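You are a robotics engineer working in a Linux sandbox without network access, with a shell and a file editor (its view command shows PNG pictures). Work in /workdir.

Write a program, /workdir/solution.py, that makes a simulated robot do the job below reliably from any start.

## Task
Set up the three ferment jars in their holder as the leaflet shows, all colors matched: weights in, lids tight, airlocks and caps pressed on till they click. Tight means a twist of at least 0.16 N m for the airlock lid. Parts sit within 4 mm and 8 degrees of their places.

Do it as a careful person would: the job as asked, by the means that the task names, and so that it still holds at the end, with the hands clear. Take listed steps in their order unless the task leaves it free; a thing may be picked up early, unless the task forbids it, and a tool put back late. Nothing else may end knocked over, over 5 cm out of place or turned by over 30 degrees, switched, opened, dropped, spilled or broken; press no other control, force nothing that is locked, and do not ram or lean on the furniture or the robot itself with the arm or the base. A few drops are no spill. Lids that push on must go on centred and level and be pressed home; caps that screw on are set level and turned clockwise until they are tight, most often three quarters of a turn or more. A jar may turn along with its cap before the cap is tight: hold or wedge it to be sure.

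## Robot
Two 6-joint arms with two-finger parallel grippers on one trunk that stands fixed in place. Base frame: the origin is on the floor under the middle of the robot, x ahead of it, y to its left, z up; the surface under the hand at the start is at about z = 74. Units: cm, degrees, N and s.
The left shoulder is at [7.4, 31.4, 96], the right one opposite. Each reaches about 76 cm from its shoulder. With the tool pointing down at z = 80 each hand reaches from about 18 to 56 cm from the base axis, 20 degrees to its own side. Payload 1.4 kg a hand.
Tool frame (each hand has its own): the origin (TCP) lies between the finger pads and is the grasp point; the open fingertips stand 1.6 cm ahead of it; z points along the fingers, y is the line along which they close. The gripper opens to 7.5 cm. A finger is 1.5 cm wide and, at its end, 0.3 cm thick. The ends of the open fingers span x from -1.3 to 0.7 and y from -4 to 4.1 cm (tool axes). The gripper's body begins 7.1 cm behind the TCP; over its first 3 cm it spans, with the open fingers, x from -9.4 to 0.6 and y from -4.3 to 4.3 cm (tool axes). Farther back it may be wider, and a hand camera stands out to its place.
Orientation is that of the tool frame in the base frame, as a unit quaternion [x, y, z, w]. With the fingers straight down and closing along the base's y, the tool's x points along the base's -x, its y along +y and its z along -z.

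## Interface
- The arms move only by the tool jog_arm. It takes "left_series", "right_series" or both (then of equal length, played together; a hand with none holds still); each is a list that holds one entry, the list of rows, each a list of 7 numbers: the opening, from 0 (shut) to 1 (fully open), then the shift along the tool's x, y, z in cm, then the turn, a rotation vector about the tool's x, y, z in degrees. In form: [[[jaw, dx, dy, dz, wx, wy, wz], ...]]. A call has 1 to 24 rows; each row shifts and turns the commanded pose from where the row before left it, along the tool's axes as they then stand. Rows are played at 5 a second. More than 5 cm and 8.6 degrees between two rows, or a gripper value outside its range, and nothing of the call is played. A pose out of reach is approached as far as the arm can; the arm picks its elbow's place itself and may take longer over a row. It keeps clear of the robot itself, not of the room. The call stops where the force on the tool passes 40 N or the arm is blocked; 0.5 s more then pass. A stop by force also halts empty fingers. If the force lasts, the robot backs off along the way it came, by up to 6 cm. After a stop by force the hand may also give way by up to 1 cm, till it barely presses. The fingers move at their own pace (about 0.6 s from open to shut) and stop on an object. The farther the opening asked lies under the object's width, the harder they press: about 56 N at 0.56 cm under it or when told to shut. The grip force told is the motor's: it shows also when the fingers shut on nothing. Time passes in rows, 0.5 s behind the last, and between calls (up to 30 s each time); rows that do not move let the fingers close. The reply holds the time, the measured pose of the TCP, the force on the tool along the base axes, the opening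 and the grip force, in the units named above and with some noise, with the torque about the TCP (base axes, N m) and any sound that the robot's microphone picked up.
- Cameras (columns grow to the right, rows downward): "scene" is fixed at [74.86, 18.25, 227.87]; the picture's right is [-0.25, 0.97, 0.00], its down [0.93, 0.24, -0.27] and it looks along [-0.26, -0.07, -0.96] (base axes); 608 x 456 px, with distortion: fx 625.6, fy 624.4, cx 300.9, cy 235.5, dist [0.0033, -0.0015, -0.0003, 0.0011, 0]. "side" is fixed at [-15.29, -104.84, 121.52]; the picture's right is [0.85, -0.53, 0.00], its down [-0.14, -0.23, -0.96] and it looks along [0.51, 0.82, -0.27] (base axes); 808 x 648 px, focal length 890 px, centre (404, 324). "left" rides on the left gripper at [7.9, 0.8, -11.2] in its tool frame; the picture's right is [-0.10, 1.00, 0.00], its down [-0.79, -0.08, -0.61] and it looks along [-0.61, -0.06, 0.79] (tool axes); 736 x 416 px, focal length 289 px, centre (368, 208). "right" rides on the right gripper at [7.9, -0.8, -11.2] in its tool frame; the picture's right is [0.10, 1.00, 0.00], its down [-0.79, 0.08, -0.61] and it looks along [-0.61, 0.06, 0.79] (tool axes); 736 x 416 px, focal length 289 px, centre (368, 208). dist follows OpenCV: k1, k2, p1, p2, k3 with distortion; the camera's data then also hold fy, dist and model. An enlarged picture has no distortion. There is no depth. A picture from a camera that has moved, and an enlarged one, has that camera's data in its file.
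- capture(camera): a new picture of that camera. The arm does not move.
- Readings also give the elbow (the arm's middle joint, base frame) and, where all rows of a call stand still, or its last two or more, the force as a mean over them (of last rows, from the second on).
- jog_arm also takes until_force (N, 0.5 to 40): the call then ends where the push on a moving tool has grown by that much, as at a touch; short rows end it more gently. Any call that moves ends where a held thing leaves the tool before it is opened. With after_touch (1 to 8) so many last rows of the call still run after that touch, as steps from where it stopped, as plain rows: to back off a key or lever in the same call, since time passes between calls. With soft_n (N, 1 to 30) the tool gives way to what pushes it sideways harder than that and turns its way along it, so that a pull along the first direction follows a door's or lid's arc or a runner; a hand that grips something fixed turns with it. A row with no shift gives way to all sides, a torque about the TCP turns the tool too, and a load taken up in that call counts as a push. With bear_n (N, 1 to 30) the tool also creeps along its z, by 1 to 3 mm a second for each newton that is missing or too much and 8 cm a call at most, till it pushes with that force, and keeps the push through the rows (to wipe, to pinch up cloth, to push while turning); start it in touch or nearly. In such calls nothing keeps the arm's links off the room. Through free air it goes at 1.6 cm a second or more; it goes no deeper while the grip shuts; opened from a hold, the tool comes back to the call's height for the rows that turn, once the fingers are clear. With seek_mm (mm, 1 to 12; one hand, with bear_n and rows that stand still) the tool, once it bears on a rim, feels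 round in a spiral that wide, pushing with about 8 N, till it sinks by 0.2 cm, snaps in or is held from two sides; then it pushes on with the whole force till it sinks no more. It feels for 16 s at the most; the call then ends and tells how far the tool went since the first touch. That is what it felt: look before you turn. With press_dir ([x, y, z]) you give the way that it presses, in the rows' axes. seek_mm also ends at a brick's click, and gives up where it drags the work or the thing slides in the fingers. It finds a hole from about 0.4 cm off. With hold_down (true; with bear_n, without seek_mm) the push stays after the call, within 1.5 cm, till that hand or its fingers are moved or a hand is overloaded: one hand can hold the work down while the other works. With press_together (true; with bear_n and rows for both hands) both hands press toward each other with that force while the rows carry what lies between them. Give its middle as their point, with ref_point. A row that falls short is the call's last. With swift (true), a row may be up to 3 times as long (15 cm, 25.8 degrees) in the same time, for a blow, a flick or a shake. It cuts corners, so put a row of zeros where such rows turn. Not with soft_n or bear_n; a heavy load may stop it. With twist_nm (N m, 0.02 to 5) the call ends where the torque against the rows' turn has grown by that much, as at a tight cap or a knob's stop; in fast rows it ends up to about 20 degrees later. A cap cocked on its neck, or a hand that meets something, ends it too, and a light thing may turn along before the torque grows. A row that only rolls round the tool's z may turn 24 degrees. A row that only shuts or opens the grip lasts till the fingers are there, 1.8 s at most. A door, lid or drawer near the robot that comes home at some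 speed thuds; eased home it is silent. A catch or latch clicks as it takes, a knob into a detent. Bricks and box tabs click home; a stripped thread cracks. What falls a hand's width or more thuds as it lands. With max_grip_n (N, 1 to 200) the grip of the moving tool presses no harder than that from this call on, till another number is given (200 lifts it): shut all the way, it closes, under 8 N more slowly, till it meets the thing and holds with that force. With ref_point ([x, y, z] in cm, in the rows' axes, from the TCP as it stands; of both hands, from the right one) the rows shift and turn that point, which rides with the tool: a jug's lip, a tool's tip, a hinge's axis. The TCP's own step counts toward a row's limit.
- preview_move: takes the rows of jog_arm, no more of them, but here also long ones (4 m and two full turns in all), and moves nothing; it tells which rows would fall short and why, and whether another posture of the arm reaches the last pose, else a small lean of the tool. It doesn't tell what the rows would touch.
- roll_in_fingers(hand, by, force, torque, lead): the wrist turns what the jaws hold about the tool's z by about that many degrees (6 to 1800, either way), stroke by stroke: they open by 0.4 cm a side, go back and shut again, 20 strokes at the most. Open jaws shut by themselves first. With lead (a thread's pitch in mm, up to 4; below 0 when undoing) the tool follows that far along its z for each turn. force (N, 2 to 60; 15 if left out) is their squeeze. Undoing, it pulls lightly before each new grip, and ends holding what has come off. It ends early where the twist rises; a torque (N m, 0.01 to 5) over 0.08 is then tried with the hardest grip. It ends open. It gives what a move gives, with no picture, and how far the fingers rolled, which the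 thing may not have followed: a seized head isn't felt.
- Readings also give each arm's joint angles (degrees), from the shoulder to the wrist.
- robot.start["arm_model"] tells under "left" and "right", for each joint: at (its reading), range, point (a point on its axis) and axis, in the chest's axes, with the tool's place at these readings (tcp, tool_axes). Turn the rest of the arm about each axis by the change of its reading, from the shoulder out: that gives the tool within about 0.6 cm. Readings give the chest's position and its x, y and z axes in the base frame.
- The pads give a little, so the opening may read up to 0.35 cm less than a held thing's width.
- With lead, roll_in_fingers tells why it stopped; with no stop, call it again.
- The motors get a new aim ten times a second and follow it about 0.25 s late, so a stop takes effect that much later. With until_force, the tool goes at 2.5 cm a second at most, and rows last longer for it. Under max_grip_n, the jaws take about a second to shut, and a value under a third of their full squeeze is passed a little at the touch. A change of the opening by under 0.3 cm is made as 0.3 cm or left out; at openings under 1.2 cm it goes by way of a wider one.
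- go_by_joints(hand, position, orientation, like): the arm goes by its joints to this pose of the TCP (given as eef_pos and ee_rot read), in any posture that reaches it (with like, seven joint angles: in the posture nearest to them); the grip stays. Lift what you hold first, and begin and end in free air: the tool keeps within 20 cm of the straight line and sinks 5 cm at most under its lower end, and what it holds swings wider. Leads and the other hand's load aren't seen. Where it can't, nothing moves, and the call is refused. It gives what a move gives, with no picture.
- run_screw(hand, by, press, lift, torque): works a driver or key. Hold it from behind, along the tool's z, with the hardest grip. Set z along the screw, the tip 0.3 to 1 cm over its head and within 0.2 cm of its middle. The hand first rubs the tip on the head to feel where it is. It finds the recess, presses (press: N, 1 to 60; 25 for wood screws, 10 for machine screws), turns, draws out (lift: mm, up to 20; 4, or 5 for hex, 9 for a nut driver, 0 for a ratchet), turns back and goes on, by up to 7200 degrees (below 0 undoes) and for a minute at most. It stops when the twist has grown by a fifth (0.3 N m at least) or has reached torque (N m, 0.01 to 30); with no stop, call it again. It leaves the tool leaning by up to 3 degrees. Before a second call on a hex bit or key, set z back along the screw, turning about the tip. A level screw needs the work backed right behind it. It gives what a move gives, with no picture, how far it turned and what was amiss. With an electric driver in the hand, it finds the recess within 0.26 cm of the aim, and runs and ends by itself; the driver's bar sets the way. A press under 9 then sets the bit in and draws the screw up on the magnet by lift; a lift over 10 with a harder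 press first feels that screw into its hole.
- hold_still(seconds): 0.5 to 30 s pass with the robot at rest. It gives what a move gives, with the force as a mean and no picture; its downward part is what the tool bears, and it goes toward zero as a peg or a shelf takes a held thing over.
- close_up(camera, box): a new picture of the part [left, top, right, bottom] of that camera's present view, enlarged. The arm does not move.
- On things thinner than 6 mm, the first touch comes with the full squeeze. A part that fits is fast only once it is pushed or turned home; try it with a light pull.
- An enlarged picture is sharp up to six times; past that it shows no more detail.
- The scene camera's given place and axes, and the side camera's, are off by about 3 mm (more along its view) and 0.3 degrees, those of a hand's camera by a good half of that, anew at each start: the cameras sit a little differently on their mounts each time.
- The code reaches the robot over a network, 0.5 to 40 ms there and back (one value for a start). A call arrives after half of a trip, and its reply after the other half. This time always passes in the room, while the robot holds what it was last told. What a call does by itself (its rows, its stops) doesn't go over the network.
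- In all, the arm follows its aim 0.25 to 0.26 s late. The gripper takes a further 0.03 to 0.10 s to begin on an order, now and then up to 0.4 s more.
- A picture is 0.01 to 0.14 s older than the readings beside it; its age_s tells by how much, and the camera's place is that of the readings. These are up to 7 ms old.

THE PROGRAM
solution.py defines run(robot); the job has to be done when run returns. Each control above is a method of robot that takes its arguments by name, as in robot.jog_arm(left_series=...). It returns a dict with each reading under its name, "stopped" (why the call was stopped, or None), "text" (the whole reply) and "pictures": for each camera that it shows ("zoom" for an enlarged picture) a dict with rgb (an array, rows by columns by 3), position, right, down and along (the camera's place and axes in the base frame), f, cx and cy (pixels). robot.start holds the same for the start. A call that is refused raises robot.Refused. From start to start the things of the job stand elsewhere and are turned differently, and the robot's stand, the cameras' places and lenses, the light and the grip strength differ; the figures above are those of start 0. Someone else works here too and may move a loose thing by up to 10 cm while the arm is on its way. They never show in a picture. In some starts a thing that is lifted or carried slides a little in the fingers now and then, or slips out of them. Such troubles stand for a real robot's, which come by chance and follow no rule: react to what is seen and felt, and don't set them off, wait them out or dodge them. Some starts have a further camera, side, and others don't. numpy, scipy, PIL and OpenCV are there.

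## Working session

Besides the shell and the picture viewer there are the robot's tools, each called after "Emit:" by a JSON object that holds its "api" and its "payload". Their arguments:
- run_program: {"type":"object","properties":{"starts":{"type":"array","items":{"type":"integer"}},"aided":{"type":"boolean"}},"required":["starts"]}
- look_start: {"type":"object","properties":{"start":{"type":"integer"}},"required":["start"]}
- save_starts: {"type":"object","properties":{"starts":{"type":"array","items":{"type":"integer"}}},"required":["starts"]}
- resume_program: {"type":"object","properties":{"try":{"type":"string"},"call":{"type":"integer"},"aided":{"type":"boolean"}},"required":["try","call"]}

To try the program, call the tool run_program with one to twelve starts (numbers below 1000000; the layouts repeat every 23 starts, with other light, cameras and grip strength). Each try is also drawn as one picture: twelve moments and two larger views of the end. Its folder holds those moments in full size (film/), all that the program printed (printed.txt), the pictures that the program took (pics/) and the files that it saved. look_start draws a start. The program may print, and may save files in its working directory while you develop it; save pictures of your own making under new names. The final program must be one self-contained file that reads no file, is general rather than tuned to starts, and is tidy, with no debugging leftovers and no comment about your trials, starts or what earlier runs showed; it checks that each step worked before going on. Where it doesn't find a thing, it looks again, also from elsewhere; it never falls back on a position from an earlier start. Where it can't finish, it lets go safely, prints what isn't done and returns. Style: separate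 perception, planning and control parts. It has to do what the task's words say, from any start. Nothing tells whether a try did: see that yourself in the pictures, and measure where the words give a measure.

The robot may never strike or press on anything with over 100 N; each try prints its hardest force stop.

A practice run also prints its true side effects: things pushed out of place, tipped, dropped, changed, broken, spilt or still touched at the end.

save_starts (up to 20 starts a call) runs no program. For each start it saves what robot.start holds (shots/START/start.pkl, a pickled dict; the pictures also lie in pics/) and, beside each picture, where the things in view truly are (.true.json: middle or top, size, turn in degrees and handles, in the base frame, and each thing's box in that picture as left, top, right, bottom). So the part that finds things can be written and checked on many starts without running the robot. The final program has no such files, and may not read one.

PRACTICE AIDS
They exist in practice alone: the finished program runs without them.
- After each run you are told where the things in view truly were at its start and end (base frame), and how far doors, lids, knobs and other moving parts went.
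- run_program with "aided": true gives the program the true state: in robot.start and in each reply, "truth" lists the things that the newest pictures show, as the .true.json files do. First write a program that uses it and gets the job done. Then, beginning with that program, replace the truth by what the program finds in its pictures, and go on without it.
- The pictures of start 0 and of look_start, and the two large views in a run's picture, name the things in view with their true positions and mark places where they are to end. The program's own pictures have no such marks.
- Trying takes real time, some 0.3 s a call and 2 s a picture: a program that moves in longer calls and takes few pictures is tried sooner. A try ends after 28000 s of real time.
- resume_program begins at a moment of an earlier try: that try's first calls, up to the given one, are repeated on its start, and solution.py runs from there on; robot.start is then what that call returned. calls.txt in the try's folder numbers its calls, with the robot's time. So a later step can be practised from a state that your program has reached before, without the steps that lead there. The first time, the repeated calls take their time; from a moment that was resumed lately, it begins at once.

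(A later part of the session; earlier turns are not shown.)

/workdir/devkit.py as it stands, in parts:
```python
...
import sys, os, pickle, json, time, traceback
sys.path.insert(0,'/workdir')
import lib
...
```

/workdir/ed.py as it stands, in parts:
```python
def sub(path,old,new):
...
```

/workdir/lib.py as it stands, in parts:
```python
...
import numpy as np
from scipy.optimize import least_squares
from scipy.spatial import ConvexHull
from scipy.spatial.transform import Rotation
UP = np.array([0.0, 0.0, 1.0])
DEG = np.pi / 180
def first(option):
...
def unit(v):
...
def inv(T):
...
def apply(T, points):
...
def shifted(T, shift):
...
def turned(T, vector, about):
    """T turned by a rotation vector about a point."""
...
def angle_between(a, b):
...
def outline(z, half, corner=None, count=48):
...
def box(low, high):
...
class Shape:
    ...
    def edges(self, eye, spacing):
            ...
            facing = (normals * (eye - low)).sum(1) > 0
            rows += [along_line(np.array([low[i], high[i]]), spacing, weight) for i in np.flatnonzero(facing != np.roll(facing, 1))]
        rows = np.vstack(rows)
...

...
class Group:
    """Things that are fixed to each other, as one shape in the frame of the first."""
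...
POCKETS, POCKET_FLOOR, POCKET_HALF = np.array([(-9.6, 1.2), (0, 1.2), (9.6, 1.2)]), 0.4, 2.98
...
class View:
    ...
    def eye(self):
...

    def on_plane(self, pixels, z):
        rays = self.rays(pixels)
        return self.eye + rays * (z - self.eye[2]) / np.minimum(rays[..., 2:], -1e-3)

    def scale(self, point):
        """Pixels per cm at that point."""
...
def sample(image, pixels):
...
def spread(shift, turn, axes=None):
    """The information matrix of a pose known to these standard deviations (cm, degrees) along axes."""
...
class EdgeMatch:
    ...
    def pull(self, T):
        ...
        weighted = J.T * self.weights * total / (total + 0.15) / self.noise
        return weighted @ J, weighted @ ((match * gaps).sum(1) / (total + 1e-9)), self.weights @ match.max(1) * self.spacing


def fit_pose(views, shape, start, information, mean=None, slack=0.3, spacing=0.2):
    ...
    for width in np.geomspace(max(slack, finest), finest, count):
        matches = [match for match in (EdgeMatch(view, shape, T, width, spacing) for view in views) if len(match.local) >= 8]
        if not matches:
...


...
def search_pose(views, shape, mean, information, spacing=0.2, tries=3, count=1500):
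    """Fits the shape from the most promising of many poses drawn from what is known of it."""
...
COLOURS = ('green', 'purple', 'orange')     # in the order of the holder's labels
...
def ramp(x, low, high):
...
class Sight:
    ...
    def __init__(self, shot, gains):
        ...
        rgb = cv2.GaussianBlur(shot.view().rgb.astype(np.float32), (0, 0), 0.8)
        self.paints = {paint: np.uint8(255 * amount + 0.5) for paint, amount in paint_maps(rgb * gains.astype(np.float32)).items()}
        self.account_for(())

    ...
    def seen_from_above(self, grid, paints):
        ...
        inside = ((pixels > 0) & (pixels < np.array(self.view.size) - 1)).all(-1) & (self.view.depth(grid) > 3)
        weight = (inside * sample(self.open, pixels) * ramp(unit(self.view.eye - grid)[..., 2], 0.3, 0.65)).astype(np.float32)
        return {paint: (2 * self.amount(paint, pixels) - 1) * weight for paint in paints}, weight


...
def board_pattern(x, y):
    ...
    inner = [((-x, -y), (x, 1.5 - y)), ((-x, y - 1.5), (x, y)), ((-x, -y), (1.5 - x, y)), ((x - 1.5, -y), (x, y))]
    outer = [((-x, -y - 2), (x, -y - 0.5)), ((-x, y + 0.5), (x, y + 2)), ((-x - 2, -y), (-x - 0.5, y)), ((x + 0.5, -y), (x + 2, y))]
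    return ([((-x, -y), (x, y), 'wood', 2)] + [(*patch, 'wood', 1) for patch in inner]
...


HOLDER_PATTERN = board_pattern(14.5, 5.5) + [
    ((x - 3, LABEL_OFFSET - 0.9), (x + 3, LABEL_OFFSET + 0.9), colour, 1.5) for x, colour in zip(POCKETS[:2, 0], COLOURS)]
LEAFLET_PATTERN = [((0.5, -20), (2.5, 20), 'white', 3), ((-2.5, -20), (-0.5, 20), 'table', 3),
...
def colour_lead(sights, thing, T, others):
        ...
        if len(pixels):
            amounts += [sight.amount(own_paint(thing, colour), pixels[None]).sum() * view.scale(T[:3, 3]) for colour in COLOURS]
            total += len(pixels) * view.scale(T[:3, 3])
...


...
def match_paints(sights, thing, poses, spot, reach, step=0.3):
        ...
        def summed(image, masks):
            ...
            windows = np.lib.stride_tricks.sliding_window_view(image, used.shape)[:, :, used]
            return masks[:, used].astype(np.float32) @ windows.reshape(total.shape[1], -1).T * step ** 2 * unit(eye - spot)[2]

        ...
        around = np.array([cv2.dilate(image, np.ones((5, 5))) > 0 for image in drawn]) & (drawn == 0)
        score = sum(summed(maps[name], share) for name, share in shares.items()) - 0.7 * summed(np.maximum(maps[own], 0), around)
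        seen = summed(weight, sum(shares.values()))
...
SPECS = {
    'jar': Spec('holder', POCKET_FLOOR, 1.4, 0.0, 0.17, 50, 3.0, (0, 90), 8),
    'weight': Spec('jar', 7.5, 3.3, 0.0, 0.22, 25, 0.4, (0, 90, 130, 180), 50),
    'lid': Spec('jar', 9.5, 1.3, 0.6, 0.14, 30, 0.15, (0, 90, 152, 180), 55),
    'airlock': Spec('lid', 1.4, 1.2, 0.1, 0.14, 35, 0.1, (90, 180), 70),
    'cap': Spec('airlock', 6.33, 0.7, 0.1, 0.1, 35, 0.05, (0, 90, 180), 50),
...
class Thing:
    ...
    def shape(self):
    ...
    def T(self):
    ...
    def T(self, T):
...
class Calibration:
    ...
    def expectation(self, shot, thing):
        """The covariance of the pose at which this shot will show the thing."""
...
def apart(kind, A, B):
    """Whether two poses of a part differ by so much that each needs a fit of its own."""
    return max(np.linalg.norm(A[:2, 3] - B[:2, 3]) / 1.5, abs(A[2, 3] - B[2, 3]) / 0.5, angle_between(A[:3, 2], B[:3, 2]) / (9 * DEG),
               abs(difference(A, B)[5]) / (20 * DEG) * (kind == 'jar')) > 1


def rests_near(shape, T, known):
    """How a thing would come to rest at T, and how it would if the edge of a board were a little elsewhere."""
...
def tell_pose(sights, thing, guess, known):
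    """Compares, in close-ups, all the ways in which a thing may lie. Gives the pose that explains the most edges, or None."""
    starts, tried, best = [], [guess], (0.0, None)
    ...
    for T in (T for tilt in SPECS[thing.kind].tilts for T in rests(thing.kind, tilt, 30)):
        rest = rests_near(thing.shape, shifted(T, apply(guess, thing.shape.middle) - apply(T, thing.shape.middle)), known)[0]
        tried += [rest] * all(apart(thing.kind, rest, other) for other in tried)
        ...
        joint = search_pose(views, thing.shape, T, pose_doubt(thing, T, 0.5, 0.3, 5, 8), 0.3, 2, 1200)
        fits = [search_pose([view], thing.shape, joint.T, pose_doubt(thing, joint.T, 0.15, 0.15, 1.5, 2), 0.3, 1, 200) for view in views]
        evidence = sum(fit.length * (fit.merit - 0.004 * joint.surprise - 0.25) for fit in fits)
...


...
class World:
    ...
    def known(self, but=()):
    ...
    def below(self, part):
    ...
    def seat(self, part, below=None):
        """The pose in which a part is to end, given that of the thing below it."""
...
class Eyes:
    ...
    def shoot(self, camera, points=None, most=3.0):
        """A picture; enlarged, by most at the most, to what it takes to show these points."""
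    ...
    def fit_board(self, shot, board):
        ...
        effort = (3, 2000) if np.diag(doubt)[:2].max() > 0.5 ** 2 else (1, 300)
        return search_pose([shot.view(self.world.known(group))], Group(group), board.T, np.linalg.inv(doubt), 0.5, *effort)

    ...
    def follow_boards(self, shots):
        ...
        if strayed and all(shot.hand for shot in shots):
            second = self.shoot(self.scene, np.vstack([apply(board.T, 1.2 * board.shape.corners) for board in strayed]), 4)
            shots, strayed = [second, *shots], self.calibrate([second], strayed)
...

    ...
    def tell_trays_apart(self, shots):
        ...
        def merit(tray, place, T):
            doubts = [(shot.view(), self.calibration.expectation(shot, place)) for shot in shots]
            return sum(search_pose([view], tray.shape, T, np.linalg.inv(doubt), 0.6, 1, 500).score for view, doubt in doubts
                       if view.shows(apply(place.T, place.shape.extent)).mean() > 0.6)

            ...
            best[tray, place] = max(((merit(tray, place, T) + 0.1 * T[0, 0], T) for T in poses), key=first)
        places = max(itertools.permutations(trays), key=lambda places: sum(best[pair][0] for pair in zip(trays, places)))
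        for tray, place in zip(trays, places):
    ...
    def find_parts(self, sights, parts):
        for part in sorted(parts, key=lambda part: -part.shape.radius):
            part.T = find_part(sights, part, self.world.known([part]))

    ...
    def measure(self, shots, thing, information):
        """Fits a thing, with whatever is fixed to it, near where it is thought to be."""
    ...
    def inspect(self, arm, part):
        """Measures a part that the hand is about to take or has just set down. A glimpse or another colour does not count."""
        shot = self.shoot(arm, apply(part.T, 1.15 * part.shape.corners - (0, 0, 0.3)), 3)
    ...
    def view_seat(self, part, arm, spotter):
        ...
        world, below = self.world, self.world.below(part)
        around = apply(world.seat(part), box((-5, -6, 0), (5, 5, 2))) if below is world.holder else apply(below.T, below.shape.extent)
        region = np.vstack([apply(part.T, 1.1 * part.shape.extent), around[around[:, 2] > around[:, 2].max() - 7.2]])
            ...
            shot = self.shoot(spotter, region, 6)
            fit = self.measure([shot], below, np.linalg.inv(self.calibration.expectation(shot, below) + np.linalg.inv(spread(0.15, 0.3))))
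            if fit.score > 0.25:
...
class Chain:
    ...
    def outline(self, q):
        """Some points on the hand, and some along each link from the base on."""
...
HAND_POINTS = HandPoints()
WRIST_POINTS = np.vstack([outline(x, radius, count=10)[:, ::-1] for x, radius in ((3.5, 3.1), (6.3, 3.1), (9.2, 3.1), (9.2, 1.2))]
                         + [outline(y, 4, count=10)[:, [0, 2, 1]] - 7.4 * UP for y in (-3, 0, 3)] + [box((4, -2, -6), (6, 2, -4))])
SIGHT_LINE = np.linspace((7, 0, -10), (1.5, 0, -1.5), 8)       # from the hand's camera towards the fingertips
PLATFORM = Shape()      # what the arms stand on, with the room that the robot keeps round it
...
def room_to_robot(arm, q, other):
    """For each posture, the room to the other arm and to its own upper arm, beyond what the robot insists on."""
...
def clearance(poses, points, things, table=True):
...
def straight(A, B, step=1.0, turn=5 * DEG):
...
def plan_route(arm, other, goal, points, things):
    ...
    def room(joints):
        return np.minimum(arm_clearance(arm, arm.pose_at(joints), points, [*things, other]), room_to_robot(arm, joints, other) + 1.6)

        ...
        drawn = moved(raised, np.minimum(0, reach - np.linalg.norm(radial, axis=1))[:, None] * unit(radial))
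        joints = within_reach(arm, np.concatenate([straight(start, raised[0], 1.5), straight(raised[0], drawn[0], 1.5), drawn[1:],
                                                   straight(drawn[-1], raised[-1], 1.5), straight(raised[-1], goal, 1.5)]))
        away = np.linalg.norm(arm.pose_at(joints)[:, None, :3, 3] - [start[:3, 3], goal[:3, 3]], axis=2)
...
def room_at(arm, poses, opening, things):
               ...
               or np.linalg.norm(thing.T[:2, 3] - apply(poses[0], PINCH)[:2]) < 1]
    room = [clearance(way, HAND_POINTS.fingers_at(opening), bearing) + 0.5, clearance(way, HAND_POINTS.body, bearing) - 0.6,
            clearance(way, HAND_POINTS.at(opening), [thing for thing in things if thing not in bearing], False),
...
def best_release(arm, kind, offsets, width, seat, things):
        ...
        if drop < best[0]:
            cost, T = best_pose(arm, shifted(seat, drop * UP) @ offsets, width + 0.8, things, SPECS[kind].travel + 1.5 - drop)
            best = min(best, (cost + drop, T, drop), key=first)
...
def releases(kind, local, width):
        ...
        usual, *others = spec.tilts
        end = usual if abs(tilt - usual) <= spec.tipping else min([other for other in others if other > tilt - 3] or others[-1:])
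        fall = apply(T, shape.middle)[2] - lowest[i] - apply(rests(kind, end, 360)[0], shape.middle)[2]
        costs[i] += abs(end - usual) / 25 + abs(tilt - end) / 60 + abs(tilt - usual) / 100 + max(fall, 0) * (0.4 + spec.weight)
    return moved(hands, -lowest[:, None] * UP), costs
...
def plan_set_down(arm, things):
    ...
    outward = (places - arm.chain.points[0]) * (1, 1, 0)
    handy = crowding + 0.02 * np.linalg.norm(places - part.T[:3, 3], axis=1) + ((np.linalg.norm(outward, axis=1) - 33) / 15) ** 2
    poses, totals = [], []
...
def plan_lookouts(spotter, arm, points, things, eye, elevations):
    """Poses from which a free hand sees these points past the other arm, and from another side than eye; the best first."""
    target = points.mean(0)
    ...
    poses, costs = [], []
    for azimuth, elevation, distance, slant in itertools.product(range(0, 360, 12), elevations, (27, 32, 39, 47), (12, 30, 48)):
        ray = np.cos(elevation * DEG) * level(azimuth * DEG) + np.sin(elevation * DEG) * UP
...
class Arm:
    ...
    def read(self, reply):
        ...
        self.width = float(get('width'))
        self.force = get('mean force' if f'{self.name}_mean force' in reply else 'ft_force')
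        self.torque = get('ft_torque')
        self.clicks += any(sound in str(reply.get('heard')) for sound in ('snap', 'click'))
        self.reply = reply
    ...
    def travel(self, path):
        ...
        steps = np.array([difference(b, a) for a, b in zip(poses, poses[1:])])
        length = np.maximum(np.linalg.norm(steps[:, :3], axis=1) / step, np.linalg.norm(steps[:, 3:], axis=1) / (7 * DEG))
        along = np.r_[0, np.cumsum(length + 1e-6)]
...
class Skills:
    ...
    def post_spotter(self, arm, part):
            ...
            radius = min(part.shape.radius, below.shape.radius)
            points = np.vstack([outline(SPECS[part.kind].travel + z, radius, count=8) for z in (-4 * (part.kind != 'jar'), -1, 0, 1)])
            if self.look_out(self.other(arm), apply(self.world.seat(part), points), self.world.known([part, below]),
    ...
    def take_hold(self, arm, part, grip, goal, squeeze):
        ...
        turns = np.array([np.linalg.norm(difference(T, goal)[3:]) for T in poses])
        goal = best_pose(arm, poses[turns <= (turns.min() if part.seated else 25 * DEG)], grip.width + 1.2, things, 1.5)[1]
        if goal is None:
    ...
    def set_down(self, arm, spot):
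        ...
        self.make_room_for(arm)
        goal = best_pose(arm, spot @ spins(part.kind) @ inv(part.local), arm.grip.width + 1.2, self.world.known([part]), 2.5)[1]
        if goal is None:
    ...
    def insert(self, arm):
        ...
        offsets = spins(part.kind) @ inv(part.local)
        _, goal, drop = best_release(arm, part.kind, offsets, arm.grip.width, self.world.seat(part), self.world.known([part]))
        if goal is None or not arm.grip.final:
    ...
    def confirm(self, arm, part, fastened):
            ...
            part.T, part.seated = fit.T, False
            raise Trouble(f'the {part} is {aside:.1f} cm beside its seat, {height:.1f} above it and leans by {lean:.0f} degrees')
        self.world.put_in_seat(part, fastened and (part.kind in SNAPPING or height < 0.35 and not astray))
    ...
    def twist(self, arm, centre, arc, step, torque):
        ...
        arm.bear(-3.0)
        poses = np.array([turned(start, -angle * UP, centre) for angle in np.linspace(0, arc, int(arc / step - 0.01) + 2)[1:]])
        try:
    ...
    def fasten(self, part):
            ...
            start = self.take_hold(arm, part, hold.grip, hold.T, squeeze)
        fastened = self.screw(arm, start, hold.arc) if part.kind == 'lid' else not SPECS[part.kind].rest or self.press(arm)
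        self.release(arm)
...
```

```bash
cd /workdir && cat > tmp/wrap.py <<'E'
import sys
sys.path.insert(0,'/workdir')
from ed import sub
sub('a','from scipy.optimize import least_squares\n','')
sub('c','''    def on_plane(self, pixels, z):
        rays = self.rays(pixels)
        return self.eye + rays * (z - self.eye[2]) / np.minimum(rays[..., 2:], -1e-3)

''','')
sub('g','''        self.force = get('mean force' if f'{self.name}_mean force' in reply else 'ft_force')
        self.torque = get('ft_torque')
''','')
def w(key, tail_before, tail_after, indent):
    sub(key, tail_before+' '+tail_after, tail_before+'\n'+' '*indent+tail_after)
w('b','spacing, weight)','for i in np.flatnonzero(facing',21)
sub('c','''        return weighted @ J, weighted @ ((match * gaps).sum(1) / (total + 1e-9)), self.weights @ match.max(1) * self.spacing''',
'''        gap = (match * gaps).sum(1) / (total + 1e-9)
        return weighted @ J, weighted @ gap, self.weights @ match.max(1) * self.spacing''')
w('c','spacing) for view in views)','if len(match.local) >= 8]',19)
w('d','np.uint8(255 * amount + 0.5)','for paint, amount',23)
sub('d','''        weight = (inside * sample(self.open, pixels) * ramp(unit(self.view.eye - grid)[..., 2], 0.3, 0.65)).astype(np.float32)''',
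'''        steep = ramp(unit(self.view.eye - grid)[..., 2], 0.3, 0.65)
        weight = (inside * sample(self.open, pixels) * steep).astype(np.float32)''')
w('d','((-x, y + 0.5), (x, y + 2)),','((-x - 2, -y)',13)
w('d','colour, 1.5)','for x, colour in zip(POCKETS',4)
w('d','.sum() * view.scale(T[:3, 3])','for colour in COLOURS]',24)
sub('d','''            return masks[:, used].astype(np.float32) @ windows.reshape(total.shape[1], -1).T * step ** 2 * unit(eye - spot)[2]''',
'''            sums = masks[:, used].astype(np.float32) @ windows.reshape(total.shape[1], -1).T
            return sums * step ** 2 * unit(eye - spot)[2]''')
sub('d','''        score = sum(summed(maps[name], share) for name, share in shares.items()) - 0.7 * summed(np.maximum(maps[own], 0), around)''',
'''        score = (sum(summed(maps[name], share) for name, share in shares.items())
                 - 0.7 * summed(np.maximum(maps[own], 0), around))''')
sub('e','''abs(A[2, 3] - B[2, 3]) / 0.5, angle_between(A[:3, 2], B[:3, 2]) / (9 * DEG),
''','''abs(A[2, 3] - B[2, 3]) / 0.5,
               angle_between(A[:3, 2], B[:3, 2]) / (9 * DEG),
''')
sub('e','Compares, in close-ups, all the ways in which a thing may lie. Gives the pose that explains the most edges, or None.','Compares, in close-ups, all the ways in which a thing may lie. Gives the pose that fits best, or None.')
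sub('e','''        rest = rests_near(thing.shape, shifted(T, apply(guess, thing.shape.middle) - apply(T, thing.shape.middle)), known)[0]''',
'''        centred = shifted(T, apply(guess, thing.shape.middle) - apply(T, thing.shape.middle))
        rest = rests_near(thing.shape, centred, known)[0]''')
w('e','0.3, 1, 200)','for view in views]',16)
sub('e','''        return search_pose([shot.view(self.world.known(group))], Group(group), board.T, np.linalg.inv(doubt), 0.5, *effort)''',
'''        view = shot.view(self.world.known(group))
        return search_pose([view], Group(group), board.T, np.linalg.inv(doubt), 0.5, *effort)''')
sub('e','''            second = self.shoot(self.scene, np.vstack([apply(board.T, 1.2 * board.shape.corners) for board in strayed]), 4)''',
'''            region = np.vstack([apply(board.T, 1.2 * board.shape.corners) for board in strayed])
            second = self.shoot(self.scene, region, 4)''')
sub('e','''0.6, 1, 500).score for view, doubt in doubts
                       if view.shows''','''0.6, 1, 500).score
                       for view, doubt in doubts if view.shows''')
w('e','max(itertools.permutations(trays),','key=lambda places',21)
sub('e','Measures a part that the hand is about to take or has just set down. A glimpse or another colour does not count.','Measures a part that the hand is to take or has set down. A glimpse or another colour does not count.')
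sub('e','''        around = apply(world.seat(part), box((-5, -6, 0), (5, 5, 2))) if below is world.holder else apply(below.T, below.shape.extent)''',
'''        around = (apply(world.seat(part), box((-5, -6, 0), (5, 5, 2))) if below is world.holder
                  else apply(below.T, below.shape.extent))''')
sub('e','''            fit = self.measure([shot], below, np.linalg.inv(self.calibration.expectation(shot, below) + np.linalg.inv(spread(0.15, 0.3))))''',
'''            loose = self.calibration.expectation(shot, below) + np.linalg.inv(spread(0.15, 0.3))
            fit = self.measure([shot], below, np.linalg.inv(loose))''')
sub('p','''WRIST_POINTS = np.vstack([outline(x, radius, count=10)[:, ::-1] for x, radius in ((3.5, 3.1), (6.3, 3.1), (9.2, 3.1), (9.2, 1.2))]
                         + [outline(y, 4, count=10)[:, [0, 2, 1]] - 7.4 * UP for y in (-3, 0, 3)] + [box((4, -2, -6), (6, 2, -4))])''',
'''WRIST_POINTS = np.vstack(
    [outline(x, radius, count=10)[:, ::-1] for x, radius in ((3.5, 3.1), (6.3, 3.1), (9.2, 3.1), (9.2, 1.2))]
    + [outline(y, 4, count=10)[:, [0, 2, 1]] - 7.4 * UP for y in (-3, 0, 3)] + [box((4, -2, -6), (6, 2, -4))])''')
w('p','points, [*things, other]),','room_to_robot(arm, joints, other) + 1.6)',26)
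sub('p','''        joints = within_reach(arm, np.concatenate([straight(start, raised[0], 1.5), straight(raised[0], drawn[0], 1.5), drawn[1:],
                                                   straight(drawn[-1], raised[-1], 1.5), straight(raised[-1], goal, 1.5)]))''',
'''        legs = [straight(start, raised[0], 1.5), straight(raised[0], drawn[0], 1.5), drawn[1:],
                straight(drawn[-1], raised[-1], 1.5), straight(raised[-1], goal, 1.5)]
        joints = within_reach(arm, np.concatenate(legs))''')
w('t','bearing) + 0.5,','clearance(way, HAND_POINTS.body',12)
w('t','@ offsets, width + 0.8, things,','SPECS[kind].travel + 1.5 - drop)',32)
sub('t','''        end = usual if abs(tilt - usual) <= spec.tipping else min([other for other in others if other > tilt - 3] or others[-1:])''',
'''        end = (usual if abs(tilt - usual) <= spec.tipping
               else min([other for other in others if other > tilt - 3] or others[-1:]))''')
sub('t','''        costs[i] += abs(end - usual) / 25 + abs(tilt - end) / 60 + abs(tilt - usual) / 100 + max(fall, 0) * (0.4 + spec.weight)''',
'''        costs[i] += (abs(end - usual) / 25 + abs(tilt - end) / 60 + abs(tilt - usual) / 100
                     + max(fall, 0) * (0.4 + spec.weight))''')
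sub('t','''    handy = crowding + 0.02 * np.linalg.norm(places - part.T[:3, 3], axis=1) + ((np.linalg.norm(outward, axis=1) - 33) / 15) ** 2''',
'''    handy = (crowding + 0.02 * np.linalg.norm(places - part.T[:3, 3], axis=1)
             + ((np.linalg.norm(outward, axis=1) - 33) / 15) ** 2)''')
sub('t','Poses from which a free hand sees these points past the other arm, and from another side than eye; the best first.','Poses, the best first, for a free hand to see these points past the other arm from another side than eye.')
sub('t','''    for azimuth, elevation, distance, slant in itertools.product(range(0, 360, 12), elevations, (27, 32, 39, 47), (12, 30, 48)):''',
'''    choices = itertools.product(range(0, 360, 12), elevations, (27, 32, 39, 47), (12, 30, 48))
    for azimuth, elevation, distance, slant in choices:''')
w('g','axis=1) / step,','np.linalg.norm(steps[:, 3:]',28)
w('h','radius, count=8)','for z in (-4 *',32)
sub('h','''        goal = best_pose(arm, poses[turns <= (turns.min() if part.seated else 25 * DEG)], grip.width + 1.2, things, 1.5)[1]''',
'''        poses = poses[turns <= (turns.min() if part.seated else 25 * DEG)]
        goal = best_pose(arm, poses, grip.width + 1.2, things, 1.5)[1]''')
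sub('h','''        goal = best_pose(arm, spot @ spins(part.kind) @ inv(part.local), arm.grip.width + 1.2, self.world.known([part]), 2.5)[1]''',
'''        hands = spot @ spins(part.kind) @ inv(part.local)
        goal = best_pose(arm, hands, arm.grip.width + 1.2, self.world.known([part]), 2.5)[1]''')
w('h','arm.grip.width, self.world.seat(part),','self.world.known([part]))',37)
sub('h','''            raise Trouble(f'the {part} is {aside:.1f} cm beside its seat, {height:.1f} above it and leans by {lean:.0f} degrees')''',
'''            raise Trouble(f'the {part} is {aside:.1f} cm beside its seat, {height:.1f} cm above it '
                          f'and leans by {lean:.0f} degrees')''')
sub('h','''        poses = np.array([turned(start, -angle * UP, centre) for angle in np.linspace(0, arc, int(arc / step - 0.01) + 2)[1:]])''',
'''        angles = np.linspace(0, arc, int(arc / step - 0.01) + 2)[1:]
        poses = np.array([turned(start, -angle * UP, centre) for angle in angles])''')
sub('h','''        fastened = self.screw(arm, start, hold.arc) if part.kind == 'lid' else not SPECS[part.kind].rest or self.press(arm)''',
'''        if part.kind == 'lid':
            fastened = self.screw(arm, start, hold.arc)
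        else:
            fastened = not SPECS[part.kind].rest or self.press(arm)''')
E
python tmp/wrap.py && sh build.sh && cp lib.py solution.py && python tmp/unused.py; sed -n 112,150p src/h_skills.py; grep -n "force\|torque" exp_full.py devkit.py; diff -r tmp/src_v10 src | grep -c '^>'
```

```text
arg pose_at _
arg sensitivity _
attrs set()
long []
        thought = apply(part.T, part.shape.middle)
        if not self.eyes.watch(arm) and part.seated:
            raise Trouble('the holder has moved')
        if part.local is None or np.linalg.norm(apply(part.T, part.shape.middle) - thought) > 1.5:
            raise Trouble(f'the {part} has moved')
        fit = self.eyes.inspect(arm, part)
        if fit.score < 0.33:
            part.lose()
            raise Trouble(f'the {part} is not where it was')
        part.T = fit.T
        things, poses = self.world.known([part]), part.T @ grip.offsets
        turns = np.array([np.linalg.norm(difference(T, goal)[3:]) for T in poses])
        poses = poses[turns <= (turns.min() if part.seated else 25 * DEG)]
        goal = best_pose(arm, poses, grip.width + 1.2, things, 1.5)[1]
        if goal is None:
            raise Trouble(f'the {part} needs another grasp')
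        arm.opening = widest_opening(arm, goal, grip.width, things)
        self.approach(arm, goal)
        goal = self.centre_fingers(arm, part, goal)
        self.shut(arm, part, grip, squeeze)
        return goal

    def approach(self, arm, goal):
        """Brings the hand into line behind a pose, and in along that line."""
        back = (arm.T[:3, 3] - goal[:3, 3]) @ way_out(goal)
        behind, near = (shifted(goal, distance * way_out(goal)) for distance in (back, min(back, 2.2)))
        if np.linalg.norm(apply(behind, PINCH) - apply(arm.T, PINCH)) > 0.8:
            arm.line(behind, 0.9)
        arm.line(near, 0.9)
        arm.settle(near, apply(near, PINCH), 0.18, 0.4, 1.2, 3)
        arm.line(goal, 0.9)

    def centre_fingers(self, arm, part, goal):
        """Nudges the open fingers till a picture shows them round the part as meant. Gives the hand's pose for that."""
        for _ in range(3):
            arm.settle(goal, apply(goal, PINCH), 0.15, 0.2, 1.0, 3)
            fit = self.eyes.inspect(arm, part)
            if fit.score > 0.33:
                pinch = apply(goal, PINCH)
exp_full.py:19:traced(Skills,'lower',lambda s,r,arm,goal:'h=%.2f lateral %s F %s'%(r,(arm.T[:2,3]-goal[:2,3]),arm.force))
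exp_full.py:20:traced(Skills,'shut',lambda s,r,arm,part,grip,sq:'%s w %.2f grip %s %s'%(part,arm.width,arm.reply[arm.name+'_grip_force'],err(part)))
exp_full.py:25:traced(Skills,'twist',lambda s,r,arm,c,arc,step,tq:'%.0f of %.0f stiff %s tq %s F %s w %.2f'%(r[0]/DEG,arc/DEG,r[1],arm.torque,arm.force,arm.width))
exp_full.py:26:traced(Arm,'push',lambda s,r,f:'%.0f clicks %d F %s w %.2f at %s'%(f,s.clicks,s.force,s.width,s.T[:3,3]))
79
```

```bash
cd /workdir && sed -i "s/arm\.force/arm.reply[arm.name+'_ft_force']/g; s/arm\.torque/arm.reply[arm.name+'_ft_torque']/g; s/s\.force/s.reply[s.name+'_ft_force']/g" exp_full.py && sed -n 150,160p src/h_skills.py && export OMP_NUM_THREADS=1 OPENBLAS_NUM_THREADS=1 && (python tmp/fake.py 19t > tmp/f19.txt 2>&1 & python tmp/fake.py 7t > tmp/f7.txt 2>&1; wait; tail -n 4 tmp/f19.txt tmp/f7.txt); cp -r src tmp/src_v11; cmp lib.py solution.py; md5sum solution.py
```

```text
                pinch = apply(goal, PINCH)
                goal = shifted(goal, apply(fit.T @ inv(part.T), pinch) - pinch)
                part.T = fit.T
            miss = np.linalg.norm(apply(goal, PINCH) - apply(arm.T, PINCH))
            if miss < 0.35:
                break
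        if miss > min(0.5 + 0.1 * len(part.tried), 0.9):
            self.back_off(arm)
            raise Trouble(f'the fingers stay {miss:.1f} cm from their place on the {part}')
        return goal

==> tmp/f19.txt <==
  PUTAWAY purple airlock left [58. 11.] [39. 28.] 90
  turn left 35 130 J3 63;  turn left 30 150 J3 66;  turn left 10 180 J3 59;All three jars are set up.
19t 650 calls 3309 rows 237 pics sim 987 s cpu 88

==> tmp/f7.txt <==
  turn left 30 150 J3 63;  turn left 10 180 J3 82;  turn left 10 180 J3 99;All three jars are set up.
7t 604 calls 3223 rows 225 pics sim 947 s cpu 80
459adc41a7a1abafec81dcbd01c517c9  solution.py
```

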